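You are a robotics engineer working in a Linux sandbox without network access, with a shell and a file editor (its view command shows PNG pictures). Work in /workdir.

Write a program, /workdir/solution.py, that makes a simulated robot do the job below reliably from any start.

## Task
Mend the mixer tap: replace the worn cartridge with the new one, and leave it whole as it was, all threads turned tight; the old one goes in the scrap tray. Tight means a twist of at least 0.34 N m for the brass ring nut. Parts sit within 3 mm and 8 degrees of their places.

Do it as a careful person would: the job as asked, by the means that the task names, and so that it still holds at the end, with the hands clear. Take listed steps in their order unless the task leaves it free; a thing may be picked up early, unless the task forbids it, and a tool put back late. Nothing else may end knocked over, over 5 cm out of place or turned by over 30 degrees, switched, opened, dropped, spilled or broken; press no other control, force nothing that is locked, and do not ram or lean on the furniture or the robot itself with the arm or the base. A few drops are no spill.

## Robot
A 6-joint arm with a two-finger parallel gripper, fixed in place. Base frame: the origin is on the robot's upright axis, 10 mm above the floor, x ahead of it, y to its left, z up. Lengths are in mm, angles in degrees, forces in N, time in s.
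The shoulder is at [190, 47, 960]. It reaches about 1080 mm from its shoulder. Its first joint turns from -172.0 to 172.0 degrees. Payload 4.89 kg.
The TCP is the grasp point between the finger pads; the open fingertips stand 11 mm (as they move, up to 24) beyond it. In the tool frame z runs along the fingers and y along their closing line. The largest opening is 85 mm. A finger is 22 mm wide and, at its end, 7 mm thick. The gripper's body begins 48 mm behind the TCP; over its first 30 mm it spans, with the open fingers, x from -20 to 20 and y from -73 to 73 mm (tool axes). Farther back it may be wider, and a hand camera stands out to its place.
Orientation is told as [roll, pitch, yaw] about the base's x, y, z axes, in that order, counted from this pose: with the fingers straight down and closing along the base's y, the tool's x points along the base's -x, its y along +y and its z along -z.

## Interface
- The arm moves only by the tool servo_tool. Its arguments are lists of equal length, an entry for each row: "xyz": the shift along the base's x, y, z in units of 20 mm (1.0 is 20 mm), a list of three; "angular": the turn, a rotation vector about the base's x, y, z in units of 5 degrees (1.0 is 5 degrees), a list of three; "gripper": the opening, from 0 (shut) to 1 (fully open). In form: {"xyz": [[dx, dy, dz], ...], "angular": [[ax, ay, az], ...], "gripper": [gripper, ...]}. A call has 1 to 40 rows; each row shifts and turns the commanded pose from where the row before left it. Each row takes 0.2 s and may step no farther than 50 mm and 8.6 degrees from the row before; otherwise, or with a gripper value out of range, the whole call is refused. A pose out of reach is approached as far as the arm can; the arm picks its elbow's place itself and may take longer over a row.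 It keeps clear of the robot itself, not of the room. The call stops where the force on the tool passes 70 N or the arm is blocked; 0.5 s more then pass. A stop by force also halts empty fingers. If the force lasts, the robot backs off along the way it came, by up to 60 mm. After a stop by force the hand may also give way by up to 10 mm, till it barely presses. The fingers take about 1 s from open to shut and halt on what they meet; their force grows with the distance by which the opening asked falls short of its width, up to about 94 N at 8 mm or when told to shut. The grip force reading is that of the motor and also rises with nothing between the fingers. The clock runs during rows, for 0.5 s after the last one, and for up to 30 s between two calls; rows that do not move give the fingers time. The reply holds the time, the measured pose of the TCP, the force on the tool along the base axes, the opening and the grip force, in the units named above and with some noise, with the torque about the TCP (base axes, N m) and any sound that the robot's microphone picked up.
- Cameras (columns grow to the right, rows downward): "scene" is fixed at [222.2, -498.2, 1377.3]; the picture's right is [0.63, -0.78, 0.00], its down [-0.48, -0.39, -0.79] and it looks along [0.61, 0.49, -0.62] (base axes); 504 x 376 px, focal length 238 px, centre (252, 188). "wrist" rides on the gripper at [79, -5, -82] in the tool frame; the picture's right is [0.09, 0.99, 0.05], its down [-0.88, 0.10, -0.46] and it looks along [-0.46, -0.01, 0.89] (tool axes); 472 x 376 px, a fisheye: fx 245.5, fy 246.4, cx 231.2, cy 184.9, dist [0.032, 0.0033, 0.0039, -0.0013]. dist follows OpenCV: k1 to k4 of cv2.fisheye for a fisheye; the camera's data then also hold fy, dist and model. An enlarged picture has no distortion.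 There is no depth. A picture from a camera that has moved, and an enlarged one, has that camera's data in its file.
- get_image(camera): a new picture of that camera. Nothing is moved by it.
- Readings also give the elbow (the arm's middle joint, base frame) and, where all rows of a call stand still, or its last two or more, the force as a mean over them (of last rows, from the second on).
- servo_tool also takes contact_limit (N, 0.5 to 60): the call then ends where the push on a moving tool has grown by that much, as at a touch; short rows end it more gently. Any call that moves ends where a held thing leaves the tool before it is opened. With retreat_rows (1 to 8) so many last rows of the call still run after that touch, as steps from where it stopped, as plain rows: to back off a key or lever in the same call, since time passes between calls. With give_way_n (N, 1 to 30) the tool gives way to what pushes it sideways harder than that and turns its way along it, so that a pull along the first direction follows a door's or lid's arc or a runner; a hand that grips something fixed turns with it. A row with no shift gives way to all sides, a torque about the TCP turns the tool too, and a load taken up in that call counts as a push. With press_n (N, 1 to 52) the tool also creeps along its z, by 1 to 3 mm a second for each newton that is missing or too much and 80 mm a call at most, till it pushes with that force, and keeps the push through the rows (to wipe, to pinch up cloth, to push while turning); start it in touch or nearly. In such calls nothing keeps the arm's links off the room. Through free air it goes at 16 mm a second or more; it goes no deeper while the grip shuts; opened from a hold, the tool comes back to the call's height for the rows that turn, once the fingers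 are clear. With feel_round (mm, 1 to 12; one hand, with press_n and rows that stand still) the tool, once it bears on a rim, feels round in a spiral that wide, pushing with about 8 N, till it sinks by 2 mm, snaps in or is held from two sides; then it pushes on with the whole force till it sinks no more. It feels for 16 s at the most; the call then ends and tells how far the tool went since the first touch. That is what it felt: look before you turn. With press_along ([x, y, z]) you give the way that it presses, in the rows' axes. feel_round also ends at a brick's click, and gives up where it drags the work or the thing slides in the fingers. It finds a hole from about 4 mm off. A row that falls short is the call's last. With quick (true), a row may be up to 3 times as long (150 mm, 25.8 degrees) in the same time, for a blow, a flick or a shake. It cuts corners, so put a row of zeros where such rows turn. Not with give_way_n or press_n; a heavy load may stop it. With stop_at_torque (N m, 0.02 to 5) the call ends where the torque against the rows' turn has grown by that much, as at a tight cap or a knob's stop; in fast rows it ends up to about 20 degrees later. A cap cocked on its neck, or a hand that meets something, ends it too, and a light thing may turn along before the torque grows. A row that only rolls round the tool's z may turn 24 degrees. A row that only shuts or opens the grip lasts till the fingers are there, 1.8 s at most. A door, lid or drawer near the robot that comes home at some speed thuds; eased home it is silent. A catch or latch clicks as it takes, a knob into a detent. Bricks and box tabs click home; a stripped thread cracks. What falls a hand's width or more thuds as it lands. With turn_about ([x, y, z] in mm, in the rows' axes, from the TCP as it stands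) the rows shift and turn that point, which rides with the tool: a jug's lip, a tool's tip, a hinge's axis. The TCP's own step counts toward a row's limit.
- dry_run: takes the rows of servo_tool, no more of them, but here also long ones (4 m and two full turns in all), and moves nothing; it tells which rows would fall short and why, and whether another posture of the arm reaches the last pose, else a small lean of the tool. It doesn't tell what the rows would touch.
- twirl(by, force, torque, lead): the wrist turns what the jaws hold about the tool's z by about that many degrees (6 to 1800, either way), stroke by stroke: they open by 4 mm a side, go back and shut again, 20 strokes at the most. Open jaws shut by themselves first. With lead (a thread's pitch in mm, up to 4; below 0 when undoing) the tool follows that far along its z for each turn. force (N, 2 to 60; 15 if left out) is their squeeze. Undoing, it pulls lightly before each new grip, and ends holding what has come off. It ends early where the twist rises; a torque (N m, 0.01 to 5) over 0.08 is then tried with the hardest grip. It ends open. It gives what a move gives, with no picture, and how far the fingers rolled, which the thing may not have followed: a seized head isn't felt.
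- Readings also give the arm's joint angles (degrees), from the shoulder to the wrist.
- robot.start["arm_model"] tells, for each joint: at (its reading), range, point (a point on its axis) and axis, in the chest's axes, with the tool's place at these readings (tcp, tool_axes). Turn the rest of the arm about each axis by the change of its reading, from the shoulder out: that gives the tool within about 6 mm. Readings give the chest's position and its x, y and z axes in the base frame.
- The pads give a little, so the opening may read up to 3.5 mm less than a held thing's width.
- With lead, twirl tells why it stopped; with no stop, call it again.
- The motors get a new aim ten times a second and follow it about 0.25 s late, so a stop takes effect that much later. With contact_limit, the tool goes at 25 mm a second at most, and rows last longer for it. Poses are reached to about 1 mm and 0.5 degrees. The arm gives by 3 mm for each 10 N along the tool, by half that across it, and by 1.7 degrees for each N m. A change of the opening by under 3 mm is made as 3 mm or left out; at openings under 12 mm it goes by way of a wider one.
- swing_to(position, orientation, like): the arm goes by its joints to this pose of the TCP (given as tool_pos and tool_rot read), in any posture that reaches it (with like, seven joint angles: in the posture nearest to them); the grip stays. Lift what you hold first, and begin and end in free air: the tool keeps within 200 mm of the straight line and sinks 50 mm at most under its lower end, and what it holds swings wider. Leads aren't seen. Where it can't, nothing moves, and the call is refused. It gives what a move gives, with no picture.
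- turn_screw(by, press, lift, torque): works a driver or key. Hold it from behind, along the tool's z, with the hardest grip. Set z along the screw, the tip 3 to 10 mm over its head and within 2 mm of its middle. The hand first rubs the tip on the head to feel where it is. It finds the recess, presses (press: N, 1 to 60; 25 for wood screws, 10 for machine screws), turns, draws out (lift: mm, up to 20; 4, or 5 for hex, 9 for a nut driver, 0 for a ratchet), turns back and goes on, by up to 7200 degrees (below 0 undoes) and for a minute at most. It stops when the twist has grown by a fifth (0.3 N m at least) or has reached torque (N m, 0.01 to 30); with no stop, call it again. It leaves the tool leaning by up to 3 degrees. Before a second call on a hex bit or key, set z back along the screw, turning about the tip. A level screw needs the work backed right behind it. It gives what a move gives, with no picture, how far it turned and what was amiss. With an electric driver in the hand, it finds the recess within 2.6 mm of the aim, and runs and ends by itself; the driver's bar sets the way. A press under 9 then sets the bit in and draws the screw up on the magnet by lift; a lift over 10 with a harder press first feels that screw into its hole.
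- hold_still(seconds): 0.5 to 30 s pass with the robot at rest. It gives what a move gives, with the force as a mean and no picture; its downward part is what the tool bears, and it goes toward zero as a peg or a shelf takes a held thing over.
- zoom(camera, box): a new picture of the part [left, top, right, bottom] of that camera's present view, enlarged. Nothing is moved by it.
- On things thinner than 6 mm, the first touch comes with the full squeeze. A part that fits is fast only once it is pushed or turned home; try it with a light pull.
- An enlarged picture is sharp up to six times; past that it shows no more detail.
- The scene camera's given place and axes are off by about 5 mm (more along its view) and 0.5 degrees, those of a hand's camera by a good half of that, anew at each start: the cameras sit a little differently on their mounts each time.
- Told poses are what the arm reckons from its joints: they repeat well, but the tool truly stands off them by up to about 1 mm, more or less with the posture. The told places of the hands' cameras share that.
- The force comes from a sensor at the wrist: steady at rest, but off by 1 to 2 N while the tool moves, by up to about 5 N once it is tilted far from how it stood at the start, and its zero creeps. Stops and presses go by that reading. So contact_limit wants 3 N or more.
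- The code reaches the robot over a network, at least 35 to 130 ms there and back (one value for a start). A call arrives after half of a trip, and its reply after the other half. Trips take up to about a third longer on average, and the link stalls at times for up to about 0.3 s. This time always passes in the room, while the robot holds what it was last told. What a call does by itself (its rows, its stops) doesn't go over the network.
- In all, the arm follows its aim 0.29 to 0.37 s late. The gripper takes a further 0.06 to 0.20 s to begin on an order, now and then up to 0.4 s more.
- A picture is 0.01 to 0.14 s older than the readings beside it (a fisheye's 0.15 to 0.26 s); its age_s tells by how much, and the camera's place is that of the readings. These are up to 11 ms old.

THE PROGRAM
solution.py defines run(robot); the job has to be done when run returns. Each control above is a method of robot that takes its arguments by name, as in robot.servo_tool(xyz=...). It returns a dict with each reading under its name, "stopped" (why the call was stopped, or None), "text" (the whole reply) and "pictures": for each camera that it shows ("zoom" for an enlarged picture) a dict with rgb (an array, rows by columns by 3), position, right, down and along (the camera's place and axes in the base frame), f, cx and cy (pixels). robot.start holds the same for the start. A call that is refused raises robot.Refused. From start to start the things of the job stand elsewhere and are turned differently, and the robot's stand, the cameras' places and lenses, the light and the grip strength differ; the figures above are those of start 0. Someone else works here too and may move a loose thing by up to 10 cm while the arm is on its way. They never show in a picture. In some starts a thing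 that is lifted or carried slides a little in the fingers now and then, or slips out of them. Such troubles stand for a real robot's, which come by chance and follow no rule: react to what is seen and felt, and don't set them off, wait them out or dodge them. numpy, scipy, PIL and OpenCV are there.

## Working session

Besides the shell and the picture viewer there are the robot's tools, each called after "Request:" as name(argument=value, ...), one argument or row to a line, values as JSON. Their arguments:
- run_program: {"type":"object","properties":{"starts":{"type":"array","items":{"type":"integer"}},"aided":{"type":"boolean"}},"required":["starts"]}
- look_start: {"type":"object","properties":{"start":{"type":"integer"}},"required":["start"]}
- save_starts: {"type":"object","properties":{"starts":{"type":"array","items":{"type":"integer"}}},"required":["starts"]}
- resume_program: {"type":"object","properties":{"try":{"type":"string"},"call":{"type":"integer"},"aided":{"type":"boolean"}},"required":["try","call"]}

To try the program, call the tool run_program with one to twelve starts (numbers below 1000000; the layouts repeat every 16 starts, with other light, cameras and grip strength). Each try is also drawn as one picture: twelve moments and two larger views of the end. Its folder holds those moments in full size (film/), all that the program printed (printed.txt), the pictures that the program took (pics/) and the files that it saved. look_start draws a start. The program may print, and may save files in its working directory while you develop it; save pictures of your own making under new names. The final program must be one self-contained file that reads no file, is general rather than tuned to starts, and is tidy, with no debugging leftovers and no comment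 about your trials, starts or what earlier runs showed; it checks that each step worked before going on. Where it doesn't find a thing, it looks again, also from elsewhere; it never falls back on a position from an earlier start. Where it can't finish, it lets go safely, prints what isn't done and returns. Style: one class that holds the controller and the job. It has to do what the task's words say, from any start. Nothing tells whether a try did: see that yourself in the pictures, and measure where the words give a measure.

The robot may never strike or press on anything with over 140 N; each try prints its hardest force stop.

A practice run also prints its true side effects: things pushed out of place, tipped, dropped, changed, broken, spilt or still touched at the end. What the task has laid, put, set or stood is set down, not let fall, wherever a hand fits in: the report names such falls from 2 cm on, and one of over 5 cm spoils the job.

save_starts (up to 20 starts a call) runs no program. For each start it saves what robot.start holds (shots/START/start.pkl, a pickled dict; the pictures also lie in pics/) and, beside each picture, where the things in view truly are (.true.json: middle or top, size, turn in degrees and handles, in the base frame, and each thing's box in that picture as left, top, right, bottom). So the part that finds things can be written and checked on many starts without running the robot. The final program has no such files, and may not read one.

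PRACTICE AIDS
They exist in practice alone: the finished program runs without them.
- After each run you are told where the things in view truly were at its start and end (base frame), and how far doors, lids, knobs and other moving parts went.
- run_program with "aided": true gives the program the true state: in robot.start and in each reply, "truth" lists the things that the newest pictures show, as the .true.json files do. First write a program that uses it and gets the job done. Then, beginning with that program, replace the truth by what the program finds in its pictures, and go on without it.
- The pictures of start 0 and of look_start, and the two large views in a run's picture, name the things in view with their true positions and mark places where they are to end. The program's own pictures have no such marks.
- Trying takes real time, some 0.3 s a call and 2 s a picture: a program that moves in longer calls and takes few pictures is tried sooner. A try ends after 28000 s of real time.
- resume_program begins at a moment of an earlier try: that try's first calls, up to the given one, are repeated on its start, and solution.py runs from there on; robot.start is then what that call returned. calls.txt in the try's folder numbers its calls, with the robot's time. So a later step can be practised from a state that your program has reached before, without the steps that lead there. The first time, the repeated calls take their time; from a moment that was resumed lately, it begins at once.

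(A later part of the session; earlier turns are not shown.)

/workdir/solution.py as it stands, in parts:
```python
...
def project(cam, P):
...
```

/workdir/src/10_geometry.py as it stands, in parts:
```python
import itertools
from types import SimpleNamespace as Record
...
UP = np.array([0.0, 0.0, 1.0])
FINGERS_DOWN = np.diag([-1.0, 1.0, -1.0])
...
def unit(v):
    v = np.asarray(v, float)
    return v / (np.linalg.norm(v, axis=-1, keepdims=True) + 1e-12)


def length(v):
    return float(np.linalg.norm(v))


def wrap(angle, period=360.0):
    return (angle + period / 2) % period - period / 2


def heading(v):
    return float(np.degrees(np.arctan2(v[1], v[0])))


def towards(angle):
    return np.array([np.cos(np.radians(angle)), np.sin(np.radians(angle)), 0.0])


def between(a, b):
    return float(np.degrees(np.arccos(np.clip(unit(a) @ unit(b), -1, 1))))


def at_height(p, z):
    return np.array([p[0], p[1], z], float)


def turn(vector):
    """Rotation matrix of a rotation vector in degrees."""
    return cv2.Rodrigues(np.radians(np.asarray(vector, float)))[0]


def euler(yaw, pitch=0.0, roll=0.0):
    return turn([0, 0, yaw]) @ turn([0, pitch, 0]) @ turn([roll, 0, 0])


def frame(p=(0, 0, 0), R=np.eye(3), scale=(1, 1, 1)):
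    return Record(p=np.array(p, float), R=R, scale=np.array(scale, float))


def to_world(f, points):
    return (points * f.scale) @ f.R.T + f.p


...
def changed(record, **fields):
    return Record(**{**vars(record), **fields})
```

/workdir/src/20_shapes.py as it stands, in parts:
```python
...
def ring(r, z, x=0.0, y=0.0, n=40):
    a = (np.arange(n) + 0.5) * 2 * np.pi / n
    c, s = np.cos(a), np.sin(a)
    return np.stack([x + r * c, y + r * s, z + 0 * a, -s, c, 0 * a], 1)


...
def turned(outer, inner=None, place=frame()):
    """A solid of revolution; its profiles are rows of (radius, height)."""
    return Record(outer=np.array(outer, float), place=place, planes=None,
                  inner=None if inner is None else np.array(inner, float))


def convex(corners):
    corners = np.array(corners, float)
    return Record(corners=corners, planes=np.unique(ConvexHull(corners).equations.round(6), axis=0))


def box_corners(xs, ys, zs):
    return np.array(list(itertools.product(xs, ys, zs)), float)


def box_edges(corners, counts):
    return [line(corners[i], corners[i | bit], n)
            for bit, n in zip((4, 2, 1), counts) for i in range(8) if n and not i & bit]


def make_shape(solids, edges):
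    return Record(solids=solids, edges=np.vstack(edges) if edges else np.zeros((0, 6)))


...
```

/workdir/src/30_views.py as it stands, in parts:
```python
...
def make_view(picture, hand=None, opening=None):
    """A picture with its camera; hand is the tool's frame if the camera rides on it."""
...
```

View /workdir/pics/m.png

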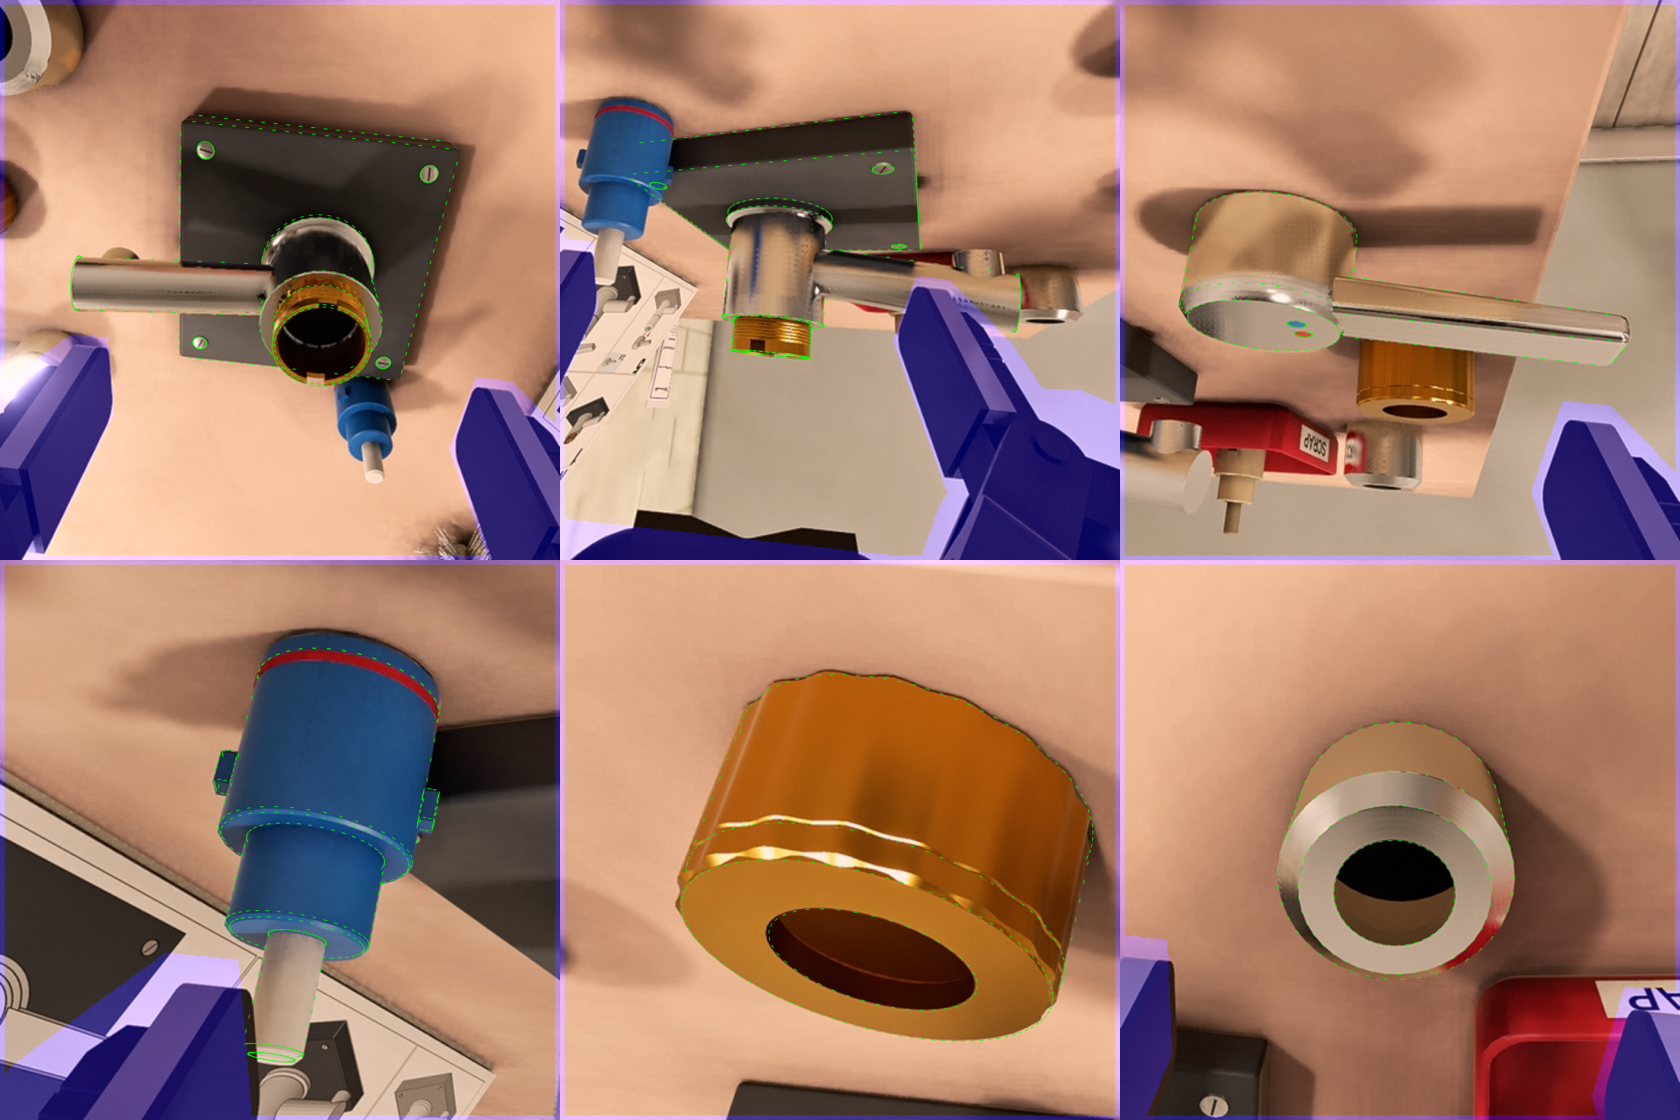

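```bash
cd /workdir
cat > src/22_parts.py <<'EOF'

# The tap's parts at their nominal size. Origin: the middle of the underside; z: up the tap's axis;
# x: away from the spout. Their true width and height scales are measured at every start.

def lathe_part(outer, inner=None, marks=(), solids=(), edges=()):
    rims = [ring(r, z, n=int(14 + 1.4 * r)) for r, z in [*outer, *marks]]
    return make_shape([turned(outer, inner), *solids], [*rims, *edges])


def cartridge_shape():
    lugs = [box_corners((-2.95, 2.95), (side * 16.6, side * 19.2), (20.6, 26.4)) for side in (-1, 1)]
    return lathe_part([(15.6, 0), (16.8, 1.3), (16.8, 34.5), (16.1, 35.3), (11.9, 35.31), (11.9, 50.5),
                       (11.15, 51.3), (4.8, 51.31), (4.8, 70.25), (3.6, 71.4)],
                      marks=[(16.9, 4.2), (16.9, 6.2)], solids=[convex(lug) for lug in lugs],
                      edges=[e for lug in lugs for e in box_edges(lug, (3, 1, 3))])


def lever_shape():
    arm = np.array([(x, y, z) for x, zs in ((-83.8, (25.4, 31.7)), (-19, (16, 26))) for y in (-9.7, 9.7) for z in zs])
    dots = [ring(2.2, 27.45, -9.6, y, 10) for y in (-3.83, 3.83)]
    return lathe_part([(22, 0), (22, 24.1), (19.6, 27.4)], [(5.3, 0), (5.3, 20), (-1, 20.1)], marks=[(5.3, 0)],
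                      solids=[convex(arm)], edges=dots + box_edges(arm, (14, 5, 0)))


def body_shape():
    plate = box_corners(PLATE[0], PLATE[1], (0, PLATE_TOP))
    along_spout = frame((0, 0, 43.2), euler(0, -81.65))
    mouth = ring(11.9, 108.5, n=20)
    mouth = np.hstack([to_world(along_spout, mouth[:, :3]), mouth[:, 3:] @ along_spout.R.T])
    column = turned([(28.7, PLATE_TOP), (28.7, 20.7), (25.5, 20.71), (25.5, 72.6), (19.2, 72.61), (19.2, 88)],
                    [(-1, 62.5), (17.4, 62.6), (17.4, 88)])
    screws = [ring(4, 18, x, y, 14) for x in (-59.5, 45) for y in (-54.5, 54.5)]
    return make_shape([convex(plate), column, turned([(11.9, 24), (11.9, 108.5)], place=along_spout)],
                      box_edges(plate, (16, 16, 0)) + screws + [ring(28.7, 20.7), ring(25.5, 72.6), ring(19.2, 88), mouth])


def stacked(layers):
    solids, edges = [], []
    for shape, z in layers:
        edges.append(shape.edges + [0, 0, z, 0, 0, 0])
        solids += [convex(s.corners + z * UP) if s.planes is not None else
                   changed(s, place=changed(s.place, p=s.place.p + z * UP)) for s in shape.solids]
    return make_shape(solids, edges)


PLATE = ((-71.5, 56.8), (-66.6, 66.6))
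PLATE_TOP = 17.0
BODY = body_shape()
LEVER = lever_shape()
CARTRIDGE = cartridge_shape()
DOME = lathe_part([(25.4, 0), (25.4, 33), (20.2, 38.3)], [(23.5, 0), (23.5, 32), (12.6, 32.01), (12.6, 38.3)],
                  marks=[(12.6, 38.3), (23.5, 0), (12.6, 32)])
NUT = lathe_part([(22.85, 0), (22.85, 21), (22.3, 25.4)], [(19.8, 0), (19.8, 21), (12.55, 21.01), (12.55, 25.4)],
                 marks=[(12.55, 25.4), (19.8, 0), (12.55, 21)])
SEAT = {"cartridge": 63.0, "nut": 77.2, "dome": 72.8, "lever": 115.0}
WHOLE_TAP = stacked([(BODY, 0), (DOME, SEAT["dome"]), (LEVER, SEAT["lever"])])


def fingertip(opening):
    """How far the fingertips stand beyond the TCP; the linkage swings them forward as they shut."""
    return np.sqrt(57.15 ** 2 - (min(opening, 85) / 2 - 4.9) ** 2) - 32.4


@lru_cache(maxsize=None)
def hand_shape(opening):
    tip, y = fingertip(opening), opening / 2
    pad = ((y, tip), (y + 7.5, tip), (y + 13, tip - 22), (y + 13, tip - 39), (y, tip - 39))
    links = ((y + 1, tip - 39), (y + 14, tip - 38), (y + 33, tip - 46), (70, -85), (12, -85))
    solids = [convex([(x, side * a, b) for x in (-half, half) for a, b in profile])
              for profile, half in ((pad, 11), (links, 19)) for side in (-1, 1)]
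    return make_shape(solids + [convex(np.vstack([ring(39, z, n=10)[:, :3] for z in (-64, -150)]))], [])

EOF
sed -i 's/^import itertools$/import itertools\nfrom functools import lru_cache/' src/10_geometry.py
cat > src/25_arm.py <<'EOF'

# --------------------------------------------------------------------- arm

def measure_arm(start):
    model = start["arm_model"]
    point, axis = np.array(model["point"], float), np.array(model["axis"], float)
    return Record(root=point[0] + start["chest position"], upper=length(point[3] - point[1]),
                  fore=length(point[4] - point[3]), aside=(point[6] - point[0]) @ axis[1],
                  wrist=length(point[6] - point[5]), hand=length(model["tcp"] - point[6]),
                  roll_limit=model["range"][6][1] - 7)


def posture(arm, p, pointing):
    """Where the joints lie, elbow up, with the TCP at p and the fingers along pointing."""
    head = p - arm.hand * pointing
    out = head - arm.root
    swing = heading(out) - np.degrees(np.arcsin(min(1, arm.aside / length(out[:2]))))
    side = towards(swing + 90)
    zero = unit(np.cross(pointing, side))
    neck = head - arm.wrist * zero
    wrist = neck - arm.aside * side
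    span = length(wrist - arm.root)
    along = (span ** 2 + arm.upper ** 2 - arm.fore ** 2) / (2 * span)
    chord = unit(wrist - arm.root)
    elbow = arm.root + along * chord + np.sqrt(max(0, arm.upper ** 2 - along ** 2)) * np.cross(chord, side)
    return Record(head=head, neck=neck, wrist=wrist, elbow=elbow, zero=zero, span=span, swing=swing)


def roll_of(arm, pose):
    """The last joint's angle at a pose."""
    zero = posture(arm, pose.p, pose.R[:, 2]).zero
    return float(np.degrees(np.arctan2(np.cross(zero, -pose.R[:, 0]) @ pose.R[:, 2], -zero @ pose.R[:, 0])))


def pose_from(arm, p, pointing, roll):
    x = -turn(pointing * roll) @ posture(arm, p, pointing).zero
    return frame(p, np.stack([x, np.cross(pointing, x), pointing], 1))


def reachable(arm, pose):
    joints = posture(arm, pose.p, pose.R[:, 2])
    return (220 < joints.span < arm.upper + arm.fore - 9 and abs(wrap(joints.swing)) < 165
            and abs(roll_of(arm, pose)) < arm.roll_limit)


def blend(arm, a, b, t):
    """A pose between two others, on a way that never takes the last joint past its ends."""
    return pose_from(arm, a.p + t * (b.p - a.p), unit(a.R[:, 2] + t * (b.R[:, 2] - a.R[:, 2])),
                     (1 - t) * roll_of(arm, a) + t * roll_of(arm, b))


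def tool_pose(p, yaw, pitch=0.0, roll=0.0):
    return frame(p, euler(yaw, pitch, roll) @ FINGERS_DOWN)


def shifted(pose, by):
    return changed(pose, p=pose.p + by)

EOF
cat > dev/c1.py <<'EOF'
import pickle
class C:
    def __init__(s, robot):
        s.robot = robot; s.last = robot.start; s.arm = measure_arm(robot.start); s.g = 85; s.log = []; s.truth = {t['name']: t for t in robot.start['truth']}
    def pose(s): return tool_pose(s.last['tool_pos'], *s.last['tool_rot'][::-1])
    def move(s, b):
        a = s.pose(); assert reachable(s.arm, b)
        n = int(max(length(b.p - a.p)/45, (between(a.R[:, 2], b.R[:, 2]) + abs(roll_of(s.arm, a) - roll_of(s.arm, b)) + length(b.p - a.p)/6)/8)) + 1
        w = [blend(s.arm, a, b, min(1, i/n)) for i in range(n + 3)]
        rows = [((q.p - p.p)/20, Rotation.from_matrix(q.R @ p.R.T).as_rotvec(degrees=True)/5) for p, q in zip(w, w[1:])]
        for i in range(0, len(rows), 40):
            r = rows[i:i+40]
            s.last = s.robot.servo_tool(xyz=[x.tolist() for x, _ in r], angular=[x.tolist() for _, x in r], gripper=[s.g/85]*len(r))
            if s.last['stopped'] or 'out of reach' in s.last['text']: print(s.last['text']); raise RuntimeError
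    def keep(s, tag, rep, k):
        for t in rep.get('truth', []): s.truth[t['name']] = t
        s.log.append(dict(tag=tag, pic=rep['pictures'][k], pos=s.last['tool_pos'], rot=s.last['tool_rot'], g=s.last['grip_width']))
        return make_view(rep['pictures'][k])
    def pic(s, tag): return s.keep(tag, s.robot.get_image(camera='wrist'), 'wrist')
    def zoom(s, tag, v, pts):
        px = project(v, pts); c = (px.min(0) + px.max(0))/2; h = (px.max(0) - px.min(0)).max()/2; H, W = v.rgb.shape[:2]
        rep = s.robot.zoom(camera='wrist', box=[int(max(0, c[0]-h)), int(max(0, c[1]-h)), int(min(W, c[0]+h)), int(min(H, c[1]+h))])
        if not hasattr(s, 'said'): s.said = 1; open('keys.txt', 'w').write(str(list(rep)) + rep['text'])
        return s.keep(tag, rep, 'zoom')
def run(robot):
    c = C(robot); t = c.truth
    if 'new cartridge' not in t: c.pic('x')
    z0 = t['new cartridge']['foot_top_z'][0]; T = at_height(t['chrome dome']['centre'], z0); Y = t['tap lever']['yaw'] + 90; top = t['tap lever']['foot_top_z'][1]
    c.keep('scene', robot.start, 'scene')
    az = heading(T - c.arm.root); p0 = c.pose(); zs = p0.p[2] + 110; rs = np.random.RandomState(int(abs(T[0]))); a0 = az + rs.uniform(-15, 15)
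    r0 = p0.p - c.arm.root
    c.move(tool_pose(at_height(c.arm.root + min(500, length(r0[:2]))*towards(heading(r0)), zs), 0))
    for d in (-15, 15):
        c.move(tool_pose(at_height(c.arm.root + 490*towards(a0 + d), zs), a0, -20)); c.pic('far')
    box = lambda m, h: T + box_corners((-112 - m, 60 + m), (-70 - m, 70 + m), (0, h)) @ euler(Y).T
    for v in (200, -200, 0):
        for back in range(0, 300, 15):
            q = tool_pose(T + (-70 - back)*towards(az) + v*towards(az + 90) + 420*UP, az, -min(20, back/3))
            if reachable(c.arm, q): break
        c.move(q); w = c.pic('mid'); c.zoom('midz', w, box(25, 100))
    for yaw, pitch, back in ((0, -25, 60), (0, 0, 0), (-100, 0, 0), (100, 0, 0)):
        c.move(tool_pose(at_height(T - back*towards(az), top + 55), az + yaw, pitch)); w = c.pic('near')
        c.zoom('nearz', w, np.vstack([box(0, 17), T + (top - z0)*UP + ring(35, 0)[:, :3]]))
    pickle.dump(dict(log=c.log, truth=c.truth, start={k: v for k, v in robot.start.items() if k != 'pictures'}), open('data.pkl', 'wb'))
EOF
cat > dev/build.sh <<'EOF'
#!/bin/bash
cd /workdir; cat src/[0-9]*.py "$@" > solution.py; python3 -m py_compile solution.py && wc -l solution.py
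EOF
chmod +x dev/build.sh; dev/build.sh dev/c1.py
```

```text
499 solution.py
```

Request:
run_program(
  starts=[16,17,18,19,20,21,22,23],
  aided=true,
)

```text
start 16: the program crashed; ended at 12 s after 6 calls; force stops 0; side effects: none; picture: runs/016_start16/film.png
truly, at the start (base frame, mm): new cartridge middle [933.0, -264.0, 788.0], turned -32.0 degrees; chrome dome middle [888.0, -180.0, 844.0], turned -86.0 degrees; tap lever middle [857.0, -182.0, 883.0], turned -86.0 degrees; scrap top [815.0, 5.0, 756.0], turned -78.0 degrees
truly, at the end (base frame, mm): new cartridge middle [933.0, -264.0, 788.0], turned -32.0 degrees; chrome dome middle [888.0, -180.0, 844.0], turned -86.0 degrees; tap lever middle [857.0, -182.0, 883.0], turned -86.0 degrees; scrap top [815.0, 5.0, 756.0], turned -78.0 degrees; scrap tray middle [815.0, 5.0, 766.0], turned -78.0 degrees
clock: 12.2
tool_pos: [853.4, 32.3, 1173.0]
tool_rot: [0.1, -0.9, -12.1]
ft_force: [-0.5, -0.1, 0.5]
torque: [0.0, -0.07, -0.02]
grip_width: 85.2
grip_force: 0.0
joint angles: [-7.4, 54.1, 0.0, 4.6, 59.5, 89.9, 4.7]
elbow: [402.1, -37.0, 1209.9]
out of reach, approached as far as the arm can: row 11 (row 11: joint 3 at its end (1 is at the shoulder); short by 9.0 mm and 1.0 degrees)
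joints allow a turn about the tool's z of: [170.0, -180.0]
chest position: [0.0, 0.1, 960.0]
chest axes: [[1.0, 0.0, 0.0], [0.0, 1.0, 0.0], [0.0, 0.0, 1.0]]
Traceback (most recent call last):
  File "solution.py", line 495, in run
    c.move(q); w = c.pic('mid'); c.zoom('midz', w, box(25, 100))
    ~~~~~~^^^
  File "solution.py", line 469, in move
    if s.last['stopped'] or 'out of reach' in s.last['text']: print(s.last['text']); raise RuntimeError
                                                                                     ^^^^^^^^^^^^^^^^^^
RuntimeError

start 17: the program ran to its end; ended at 34 s after 26 calls; force stops 0; side effects: none; picture: runs/016_start17/film.png
truly, at the start (base frame, mm): new cartridge middle [888.0, -405.0, 706.0], turned 177.0 degrees; chrome dome middle [868.0, -277.0, 759.0], turned -90.0 degrees; tap lever middle [839.0, -277.0, 797.0], turned -90.0 degrees; scrap top [819.0, -58.0, 676.0], turned -53.0 degrees
truly, at the end (base frame, mm): new cartridge middle [888.0, -405.0, 706.0], turned 177.0 degrees; chrome dome middle [868.0, -277.0, 759.0], turned -90.0 degrees; tap lever middle [839.0, -277.0, 797.0], turned -90.0 degrees; scrap top [819.0, -58.0, 676.0], turned -53.0 degrees; leaflet middle [1099.0, -182.0, 794.0], turned -76.0 degrees; scrap tray middle [819.0, -58.0, 686.0], turned -53.0 degrees

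start 18: the program ran to its end; ended at 34 s after 26 calls; force stops 0; side effects: none; picture: runs/016_start18/film.png
truly, at the start (base frame, mm): new cartridge middle [848.0, -346.0, 776.0], turned -172.0 degrees; chrome dome middle [728.0, -351.0, 839.0], turned -91.0 degrees; tap lever middle [694.0, -350.0, 883.0], turned -91.0 degrees; scrap top [720.0, -43.0, 741.0], turned -82.0 degrees; scrap tray middle [720.0, -43.0, 751.0], turned -82.0 degrees
truly, at the end (base frame, mm): new cartridge middle [848.0, -346.0, 776.0], turned -172.0 degrees; chrome dome middle [728.0, -351.0, 839.0], turned -91.0 degrees; tap lever middle [694.0, -350.0, 883.0], turned -91.0 degrees; scrap top [720.0, -43.0, 741.0], turned -82.0 degrees; leaflet middle [1042.0, -366.0, 874.0], turned -101.0 degrees; scrap tray middle [720.0, -43.0, 751.0], turned -82.0 degrees; enamel toothpaste tube middle [892.0, -684.0, 820.0], turned -10.0 degrees

start 19: the program crashed; ended at 5 s after 2 calls; force stops 0; side effects: none; picture: runs/016_start19/film.png
truly, at the start (base frame, mm): new cartridge middle [28.0, -814.0, 872.0], turned 175.0 degrees; chrome dome middle [195.0, -736.0, 934.0], turned -140.0 degrees; tap lever middle [173.0, -710.0, 978.0], turned -140.0 degrees; scrap top [405.0, -557.0, 836.0], turned -180.0 degrees; scrap tray middle [405.0, -557.0, 847.0], turned -180.0 degrees
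truly, at the end (base frame, mm): new cartridge middle [28.0, -814.0, 872.0], turned 175.0 degrees; chrome dome middle [195.0, -736.0, 934.0], turned -140.0 degrees; tap lever middle [173.0, -710.0, 978.0], turned -140.0 degrees; scrap top [405.0, -557.0, 836.0], turned -180.0 degrees
clock: 4.6
tool_pos: [146.5, -465.8, 1250.9]
tool_rot: [-4.0, -15.1, -52.9]
ft_force: [0.6, -0.2, -0.5]
torque: [0.03, 0.1, -0.01]
grip_width: 85.3
grip_force: 0.1
joint angles: [-100.4, -12.5, 0.0, 89.7, 90.5, 81.7, -45.9]
elbow: [82.9, 89.2, 1375.0]
out of reach, approached as far as the arm can: row 10 (row 10: the arm would meet the robot's body; short by 9.0 mm and 4.0 degrees)
joints allow a turn about the tool's z of: [220.0, -130.0]
chest position: [-0.1, -0.0, 960.0]
chest axes: [[1.0, 0.0, 0.0], [0.0, 1.0, 0.0], [0.0, 0.0, 1.0]]
Traceback (most recent call last):
  File "solution.py", line 489, in run
    c.move(tool_pose(at_height(c.arm.root + 490*towards(a0 + d), zs), a0, -20)); c.pic('far')
    ~~~~~~^^^^^^^^^^^^^^^^^^^^^^^^^^^^^^^^^^^^^^^^^^^^^^^^^^^^^^^^^^^^^^^^^^^^^
  File "solution.py", line 469, in move
    if s.last['stopped'] or 'out of reach' in s.last['text']: print(s.last['text']); raise RuntimeError
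                                                                                     ^^^^^^^^^^^^^^^^^^
RuntimeError

start 20: the program ran to its end; ended at 36 s after 26 calls; force stops 0; side effects: none; picture: runs/016_start20/film.png
truly, at the start (base frame, mm): new cartridge middle [708.0, 91.0, 692.0], turned -11.0 degrees; chrome dome middle [667.0, 307.0, 751.0], turned -47.0 degrees; tap lever middle [644.0, 286.0, 793.0], turned -47.0 degrees; scrap top [482.0, 443.0, 658.0], turned -35.0 degrees; scrap tray middle [482.0, 443.0, 667.0], turned -35.0 degrees
truly, at the end (base frame, mm): new cartridge middle [708.0, 91.0, 692.0], turned -11.0 degrees; chrome dome middle [667.0, 307.0, 751.0], turned -47.0 degrees; tap lever middle [644.0, 286.0, 793.0], turned -47.0 degrees; scrap top [482.0, 443.0, 658.0], turned -35.0 degrees; leaflet middle [909.0, 390.0, 776.0], turned -38.0 degrees; scrap tray middle [482.0, 443.0, 667.0], turned -35.0 degrees; enamel toothpaste tube middle [921.0, 58.0, 730.0], turned 22.0 degrees

start 21: the program ran to its end; ended at 32 s after 26 calls; force stops 0; side effects: none; picture: runs/016_start21/film.png
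truly, at the start (base frame, mm): new cartridge middle [978.0, -161.0, 682.0], turned -79.0 degrees; chrome dome middle [851.0, -225.0, 737.0], turned -91.0 degrees; tap lever middle [822.0, -225.0, 776.0], turned -91.0 degrees; scrap top [886.0, -11.0, 650.0], turned -68.0 degrees
truly, at the end (base frame, mm): new cartridge middle [978.0, -161.0, 682.0], turned -79.0 degrees; chrome dome middle [851.0, -225.0, 737.0], turned -91.0 degrees; tap lever middle [822.0, -225.0, 776.0], turned -91.0 degrees; scrap top [886.0, -11.0, 650.0], turned -68.0 degrees; scrap tray middle [886.0, -11.0, 660.0], turned -68.0 degrees; leaflet middle [1122.0, -225.0, 769.0], turned -95.0 degrees

start 22: the program crashed; ended at 11 s after 6 calls; force stops 0; side effects: none; picture: runs/016_start22/film.png
truly, at the start (base frame, mm): new cartridge middle [835.0, -343.0, 869.0], turned -45.0 degrees; chrome dome middle [824.0, -214.0, 932.0], turned -90.0 degrees; tap lever middle [790.0, -214.0, 973.0], turned -90.0 degrees; scrap top [826.0, -1.0, 834.0], turned -102.0 degrees
truly, at the end (base frame, mm): new cartridge middle [835.0, -343.0, 869.0], turned -45.0 degrees; chrome dome middle [824.0, -214.0, 932.0], turned -90.0 degrees; tap lever middle [790.0, -214.0, 973.0], turned -90.0 degrees; scrap top [826.0, -1.0, 834.0], turned -102.0 degrees; scrap tray middle [826.0, -1.0, 844.0], turned -102.0 degrees
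clock: 10.7
tool_pos: [799.7, -3.6, 1248.9]
tool_rot: [-0.1, -1.4, -15.6]
ft_force: [0.5, -0.2, 0.2]
torque: [0.02, 0.07, 0.0]
grip_width: 85.2
grip_force: 0.0
joint angles: [-10.7, 46.9, 0.0, 5.7, 54.0, 90.2, 4.9]
elbow: [366.0, -50.0, 1250.0]
out of reach, approached as far as the arm can: row 9 (row 9: joint 3 at its end (1 is at the shoulder); short by 12.0 mm and 1.0 degrees)
joints allow a turn about the tool's z of: [170.0, -180.0]
chest position: [-0.2, 0.2, 960.0]
chest axes: [[1.0, 0.0, 0.0], [0.0, 1.0, 0.0], [0.0, 0.0, 1.0]]
Traceback (most recent call last):
  File "solution.py", line 495, in run
    c.move(q); w = c.pic('mid'); c.zoom('midz', w, box(25, 100))
    ~~~~~~^^^
  File "solution.py", line 469, in move
    if s.last['stopped'] or 'out of reach' in s.last['text']: print(s.last['text']); raise RuntimeError
                                                                                     ^^^^^^^^^^^^^^^^^^
RuntimeError

start 23: the program ran to its end; ended at 34 s after 26 calls; force stops 0; side effects: none; picture: runs/016_start23/film.png
truly, at the start (base frame, mm): new cartridge middle [682.0, -378.0, 722.0], turned 136.0 degrees; chrome dome middle [791.0, -218.0, 779.0], turned -89.0 degrees; tap lever middle [761.0, -219.0, 819.0], turned -89.0 degrees; scrap top [780.0, 8.0, 689.0], turned -112.0 degrees
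truly, at the end (base frame, mm): new cartridge middle [682.0, -378.0, 722.0], turned 136.0 degrees; chrome dome middle [791.0, -218.0, 779.0], turned -89.0 degrees; tap lever middle [761.0, -219.0, 819.0], turned -89.0 degrees; scrap top [780.0, 8.0, 689.0], turned -112.0 degrees; leaflet middle [984.0, -286.0, 820.0], turned -99.0 degrees; scrap tray middle [780.0, 8.0, 699.0], turned -112.0 degrees; washing powder box middle [808.0, -643.0, 798.0], turned 157.0 degrees
```

Request:
run_program(
  starts=[24,25,26,27,28,29,30,31],
  aided=true,
)

```text
start 24: the program ran to its end; ended at 34 s after 26 calls; force stops 0; side effects: none; picture: runs/017_start24/film.png
truly, at the start (base frame, mm): new cartridge middle [856.0, -470.0, 798.0], turned 158.0 degrees; chrome dome middle [821.0, -303.0, 851.0], turned -93.0 degrees; tap lever middle [792.0, -302.0, 888.0], turned -93.0 degrees; scrap top [741.0, -24.0, 768.0], turned -56.0 degrees
truly, at the end (base frame, mm): new cartridge middle [856.0, -470.0, 798.0], turned 158.0 degrees; chrome dome middle [821.0, -303.0, 851.0], turned -93.0 degrees; tap lever middle [792.0, -302.0, 888.0], turned -93.0 degrees; scrap top [741.0, -24.0, 768.0], turned -56.0 degrees; leaflet middle [1111.0, -301.0, 888.0], turned -80.0 degrees; scrap tray middle [741.0, -24.0, 778.0], turned -56.0 degrees

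start 25: the program ran to its end; ended at 32 s after 26 calls; force stops 0; side effects: none; picture: runs/017_start25/film.png
truly, at the start (base frame, mm): new cartridge middle [715.0, -322.0, 676.0], turned -92.0 degrees; chrome dome middle [814.0, -216.0, 731.0], turned -85.0 degrees; tap lever middle [783.0, -219.0, 770.0], turned -85.0 degrees; scrap top [789.0, 45.0, 644.0], turned -99.0 degrees; tropical insect spray can middle [648.0, -161.0, 709.0], turned 37.0 degrees
truly, at the end (base frame, mm): new cartridge middle [715.0, -322.0, 676.0], turned -92.0 degrees; chrome dome middle [814.0, -216.0, 731.0], turned -85.0 degrees; tap lever middle [783.0, -219.0, 770.0], turned -85.0 degrees; scrap top [789.0, 45.0, 644.0], turned -99.0 degrees; tropical insect spray can middle [648.0, -161.0, 709.0], turned 37.0 degrees; leaflet middle [1081.0, -164.0, 755.0], turned -87.0 degrees; spare pink toilet roll middle [791.0, -487.0, 686.0], turned 87.0 degrees; scrap tray middle [789.0, 45.0, 653.0], turned -99.0 degrees

start 26: the program ran to its end; ended at 33 s after 26 calls; force stops 0; side effects: none; picture: runs/017_start26/film.png
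truly, at the start (base frame, mm): new cartridge middle [848.0, -200.0, 693.0], turned -166.0 degrees; chrome dome middle [793.0, -101.0, 747.0], turned -87.0 degrees; tap lever middle [762.0, -103.0, 786.0], turned -87.0 degrees; scrap top [630.0, 16.0, 662.0], turned -87.0 degrees; scrap tray middle [630.0, 16.0, 672.0], turned -87.0 degrees
truly, at the end (base frame, mm): new cartridge middle [848.0, -200.0, 693.0], turned -166.0 degrees; chrome dome middle [793.0, -101.0, 747.0], turned -87.0 degrees; tap lever middle [762.0, -103.0, 786.0], turned -87.0 degrees; scrap top [630.0, 16.0, 662.0], turned -87.0 degrees; leaflet middle [1036.0, -124.0, 777.0], turned -101.0 degrees; scrap tray middle [630.0, 16.0, 672.0], turned -87.0 degrees; warm light bulb box middle [770.0, -345.0, 707.0], turned -115.0 degrees

start 27: the program ran to its end; ended at 34 s after 26 calls; force stops 0; side effects: none; picture: runs/017_start27/film.png
truly, at the start (base frame, mm): new cartridge middle [785.0, -380.0, 819.0], turned 99.0 degrees; chrome dome middle [821.0, -234.0, 879.0], turned -93.0 degrees; tap lever middle [788.0, -232.0, 922.0], turned -93.0 degrees; scrap top [716.0, 47.0, 784.0], turned -48.0 degrees
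truly, at the end (base frame, mm): new cartridge middle [785.0, -380.0, 819.0], turned 99.0 degrees; chrome dome middle [821.0, -234.0, 879.0], turned -93.0 degrees; tap lever middle [788.0, -232.0, 922.0], turned -93.0 degrees; scrap top [716.0, 47.0, 784.0], turned -48.0 degrees; tropical insect spray can middle [920.0, -532.0, 859.0], turned 56.0 degrees; leaflet middle [1152.0, -237.0, 912.0], turned -83.0 degrees; scrap tray middle [716.0, 47.0, 794.0], turned -48.0 degrees

start 28: the program ran to its end; ended at 32 s after 26 calls; force stops 0; side effects: none; picture: runs/017_start28/film.png
truly, at the start (base frame, mm): new cartridge middle [816.0, -418.0, 843.0], turned 163.0 degrees; chrome dome middle [788.0, -321.0, 903.0], turned -86.0 degrees; tap lever middle [755.0, -324.0, 945.0], turned -86.0 degrees; scrap top [766.0, -77.0, 809.0], turned -109.0 degrees
truly, at the end (base frame, mm): new cartridge middle [816.0, -418.0, 843.0], turned 163.0 degrees; chrome dome middle [788.0, -321.0, 903.0], turned -86.0 degrees; tap lever middle [755.0, -324.0, 945.0], turned -86.0 degrees; scrap top [766.0, -77.0, 809.0], turned -109.0 degrees; leaflet middle [1037.0, -249.0, 953.0], turned -93.0 degrees; sage refill soap bottle middle [697.0, -557.0, 916.0], turned 140.0 degrees; scrap tray middle [766.0, -77.0, 820.0], turned -109.0 degrees

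start 29: the program ran to its end; ended at 34 s after 26 calls; force stops 0; side effects: none; picture: runs/017_start29/film.png
truly, at the start (base frame, mm): new cartridge middle [453.0, -509.0, 764.0], turned -58.0 degrees; chrome dome middle [689.0, -446.0, 820.0], turned -174.0 degrees; tap lever middle [686.0, -415.0, 860.0], turned -174.0 degrees; scrap top [854.0, -346.0, 732.0], turned -150.0 degrees; stain powder tub middle [375.0, -312.0, 791.0], turned 53.0 degrees
truly, at the end (base frame, mm): new cartridge middle [453.0, -509.0, 764.0], turned -58.0 degrees; chrome dome middle [689.0, -446.0, 820.0], turned -174.0 degrees; tap lever middle [686.0, -415.0, 860.0], turned -174.0 degrees; scrap top [854.0, -346.0, 732.0], turned -150.0 degrees; leaflet middle [626.0, -677.0, 854.0], turned 174.0 degrees; scrap tray middle [854.0, -346.0, 742.0], turned -150.0 degrees; stain powder tub middle [375.0, -312.0, 791.0], turned 53.0 degrees

start 30: the program ran to its end; ended at 34 s after 26 calls; force stops 0; side effects: none; picture: runs/017_start30/film.png
truly, at the start (base frame, mm): new cartridge middle [606.0, -545.0, 754.0], turned -12.0 degrees; chrome dome middle [722.0, -296.0, 806.0], turned -90.0 degrees; tap lever middle [692.0, -296.0, 842.0], turned -90.0 degrees; scrap top [613.0, -169.0, 725.0], turned -71.0 degrees; scrap tray middle [613.0, -169.0, 735.0], turned -71.0 degrees
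truly, at the end (base frame, mm): new cartridge middle [606.0, -545.0, 754.0], turned -12.0 degrees; chrome dome middle [722.0, -296.0, 806.0], turned -90.0 degrees; tap lever middle [692.0, -296.0, 842.0], turned -90.0 degrees; scrap top [613.0, -169.0, 725.0], turned -71.0 degrees; valve outlet middle [807.0, -143.0, 789.0], turned -81.0 degrees; scrap tray middle [613.0, -169.0, 735.0], turned -71.0 degrees; enamel toothpaste tube middle [793.0, -528.0, 796.0], turned -22.0 degrees; leaflet middle [1006.0, -278.0, 851.0], turned -99.0 degrees

start 31: the program ran to its end; ended at 32 s after 26 calls; force stops 0; side effects: none; picture: runs/017_start31/film.png
truly, at the start (base frame, mm): new cartridge middle [774.0, -302.0, 720.0], turned 25.0 degrees; chrome dome middle [771.0, -158.0, 776.0], turned -87.0 degrees; tap lever middle [739.0, -159.0, 815.0], turned -87.0 degrees; scrap top [711.0, 86.0, 689.0], turned -68.0 degrees
truly, at the end (base frame, mm): new cartridge middle [774.0, -302.0, 720.0], turned 25.0 degrees; chrome dome middle [771.0, -158.0, 776.0], turned -87.0 degrees; tap lever middle [739.0, -159.0, 815.0], turned -87.0 degrees; scrap top [711.0, 86.0, 689.0], turned -68.0 degrees; leaflet middle [1012.0, -157.0, 809.0], turned -104.0 degrees; scrap tray middle [711.0, 86.0, 698.0], turned -68.0 degrees; spare pink toilet roll middle [962.0, -512.0, 732.0], turned -67.0 degrees
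```

```bash
cd /workdir; ls; ls src dev; wc -l src/* dev/*.py; cat dev/build.sh
```

```text
__pycache__
dev
pics
runs
shots
solution.py
src
start0
dev:
a1.py
base.py
build.sh
c1.py
e1.py
e10.py
e11.py
e2.py
e3.py
e4.py
e5.py
e6.py
e7.py
e8.py
e9.py
geo.pkl
geo.py
geofit.py
mont.py

src:
10_geometry.py
20_shapes.py
22_parts.py
25_arm.py
30_views.py
   69 src/10_geometry.py
   89 src/20_shapes.py
   72 src/22_parts.py
   58 src/25_arm.py
  167 src/30_views.py
  113 dev/a1.py
   73 dev/base.py
   44 dev/c1.py
   21 dev/e1.py
   20 dev/e10.py
   16 dev/e11.py
   19 dev/e2.py
   24 dev/e3.py
   19 dev/e4.py
   17 dev/e5.py
   35 dev/e6.py
   23 dev/e7.py
   35 dev/e8.py
   41 dev/e9.py
   54 dev/geo.py
   51 dev/geofit.py
   14 dev/mont.py
 1074 total
#!/bin/bash
cd /workdir; cat src/[0-9]*.py "$@" > solution.py; python3 -m py_compile solution.py && wc -l solution.py
```

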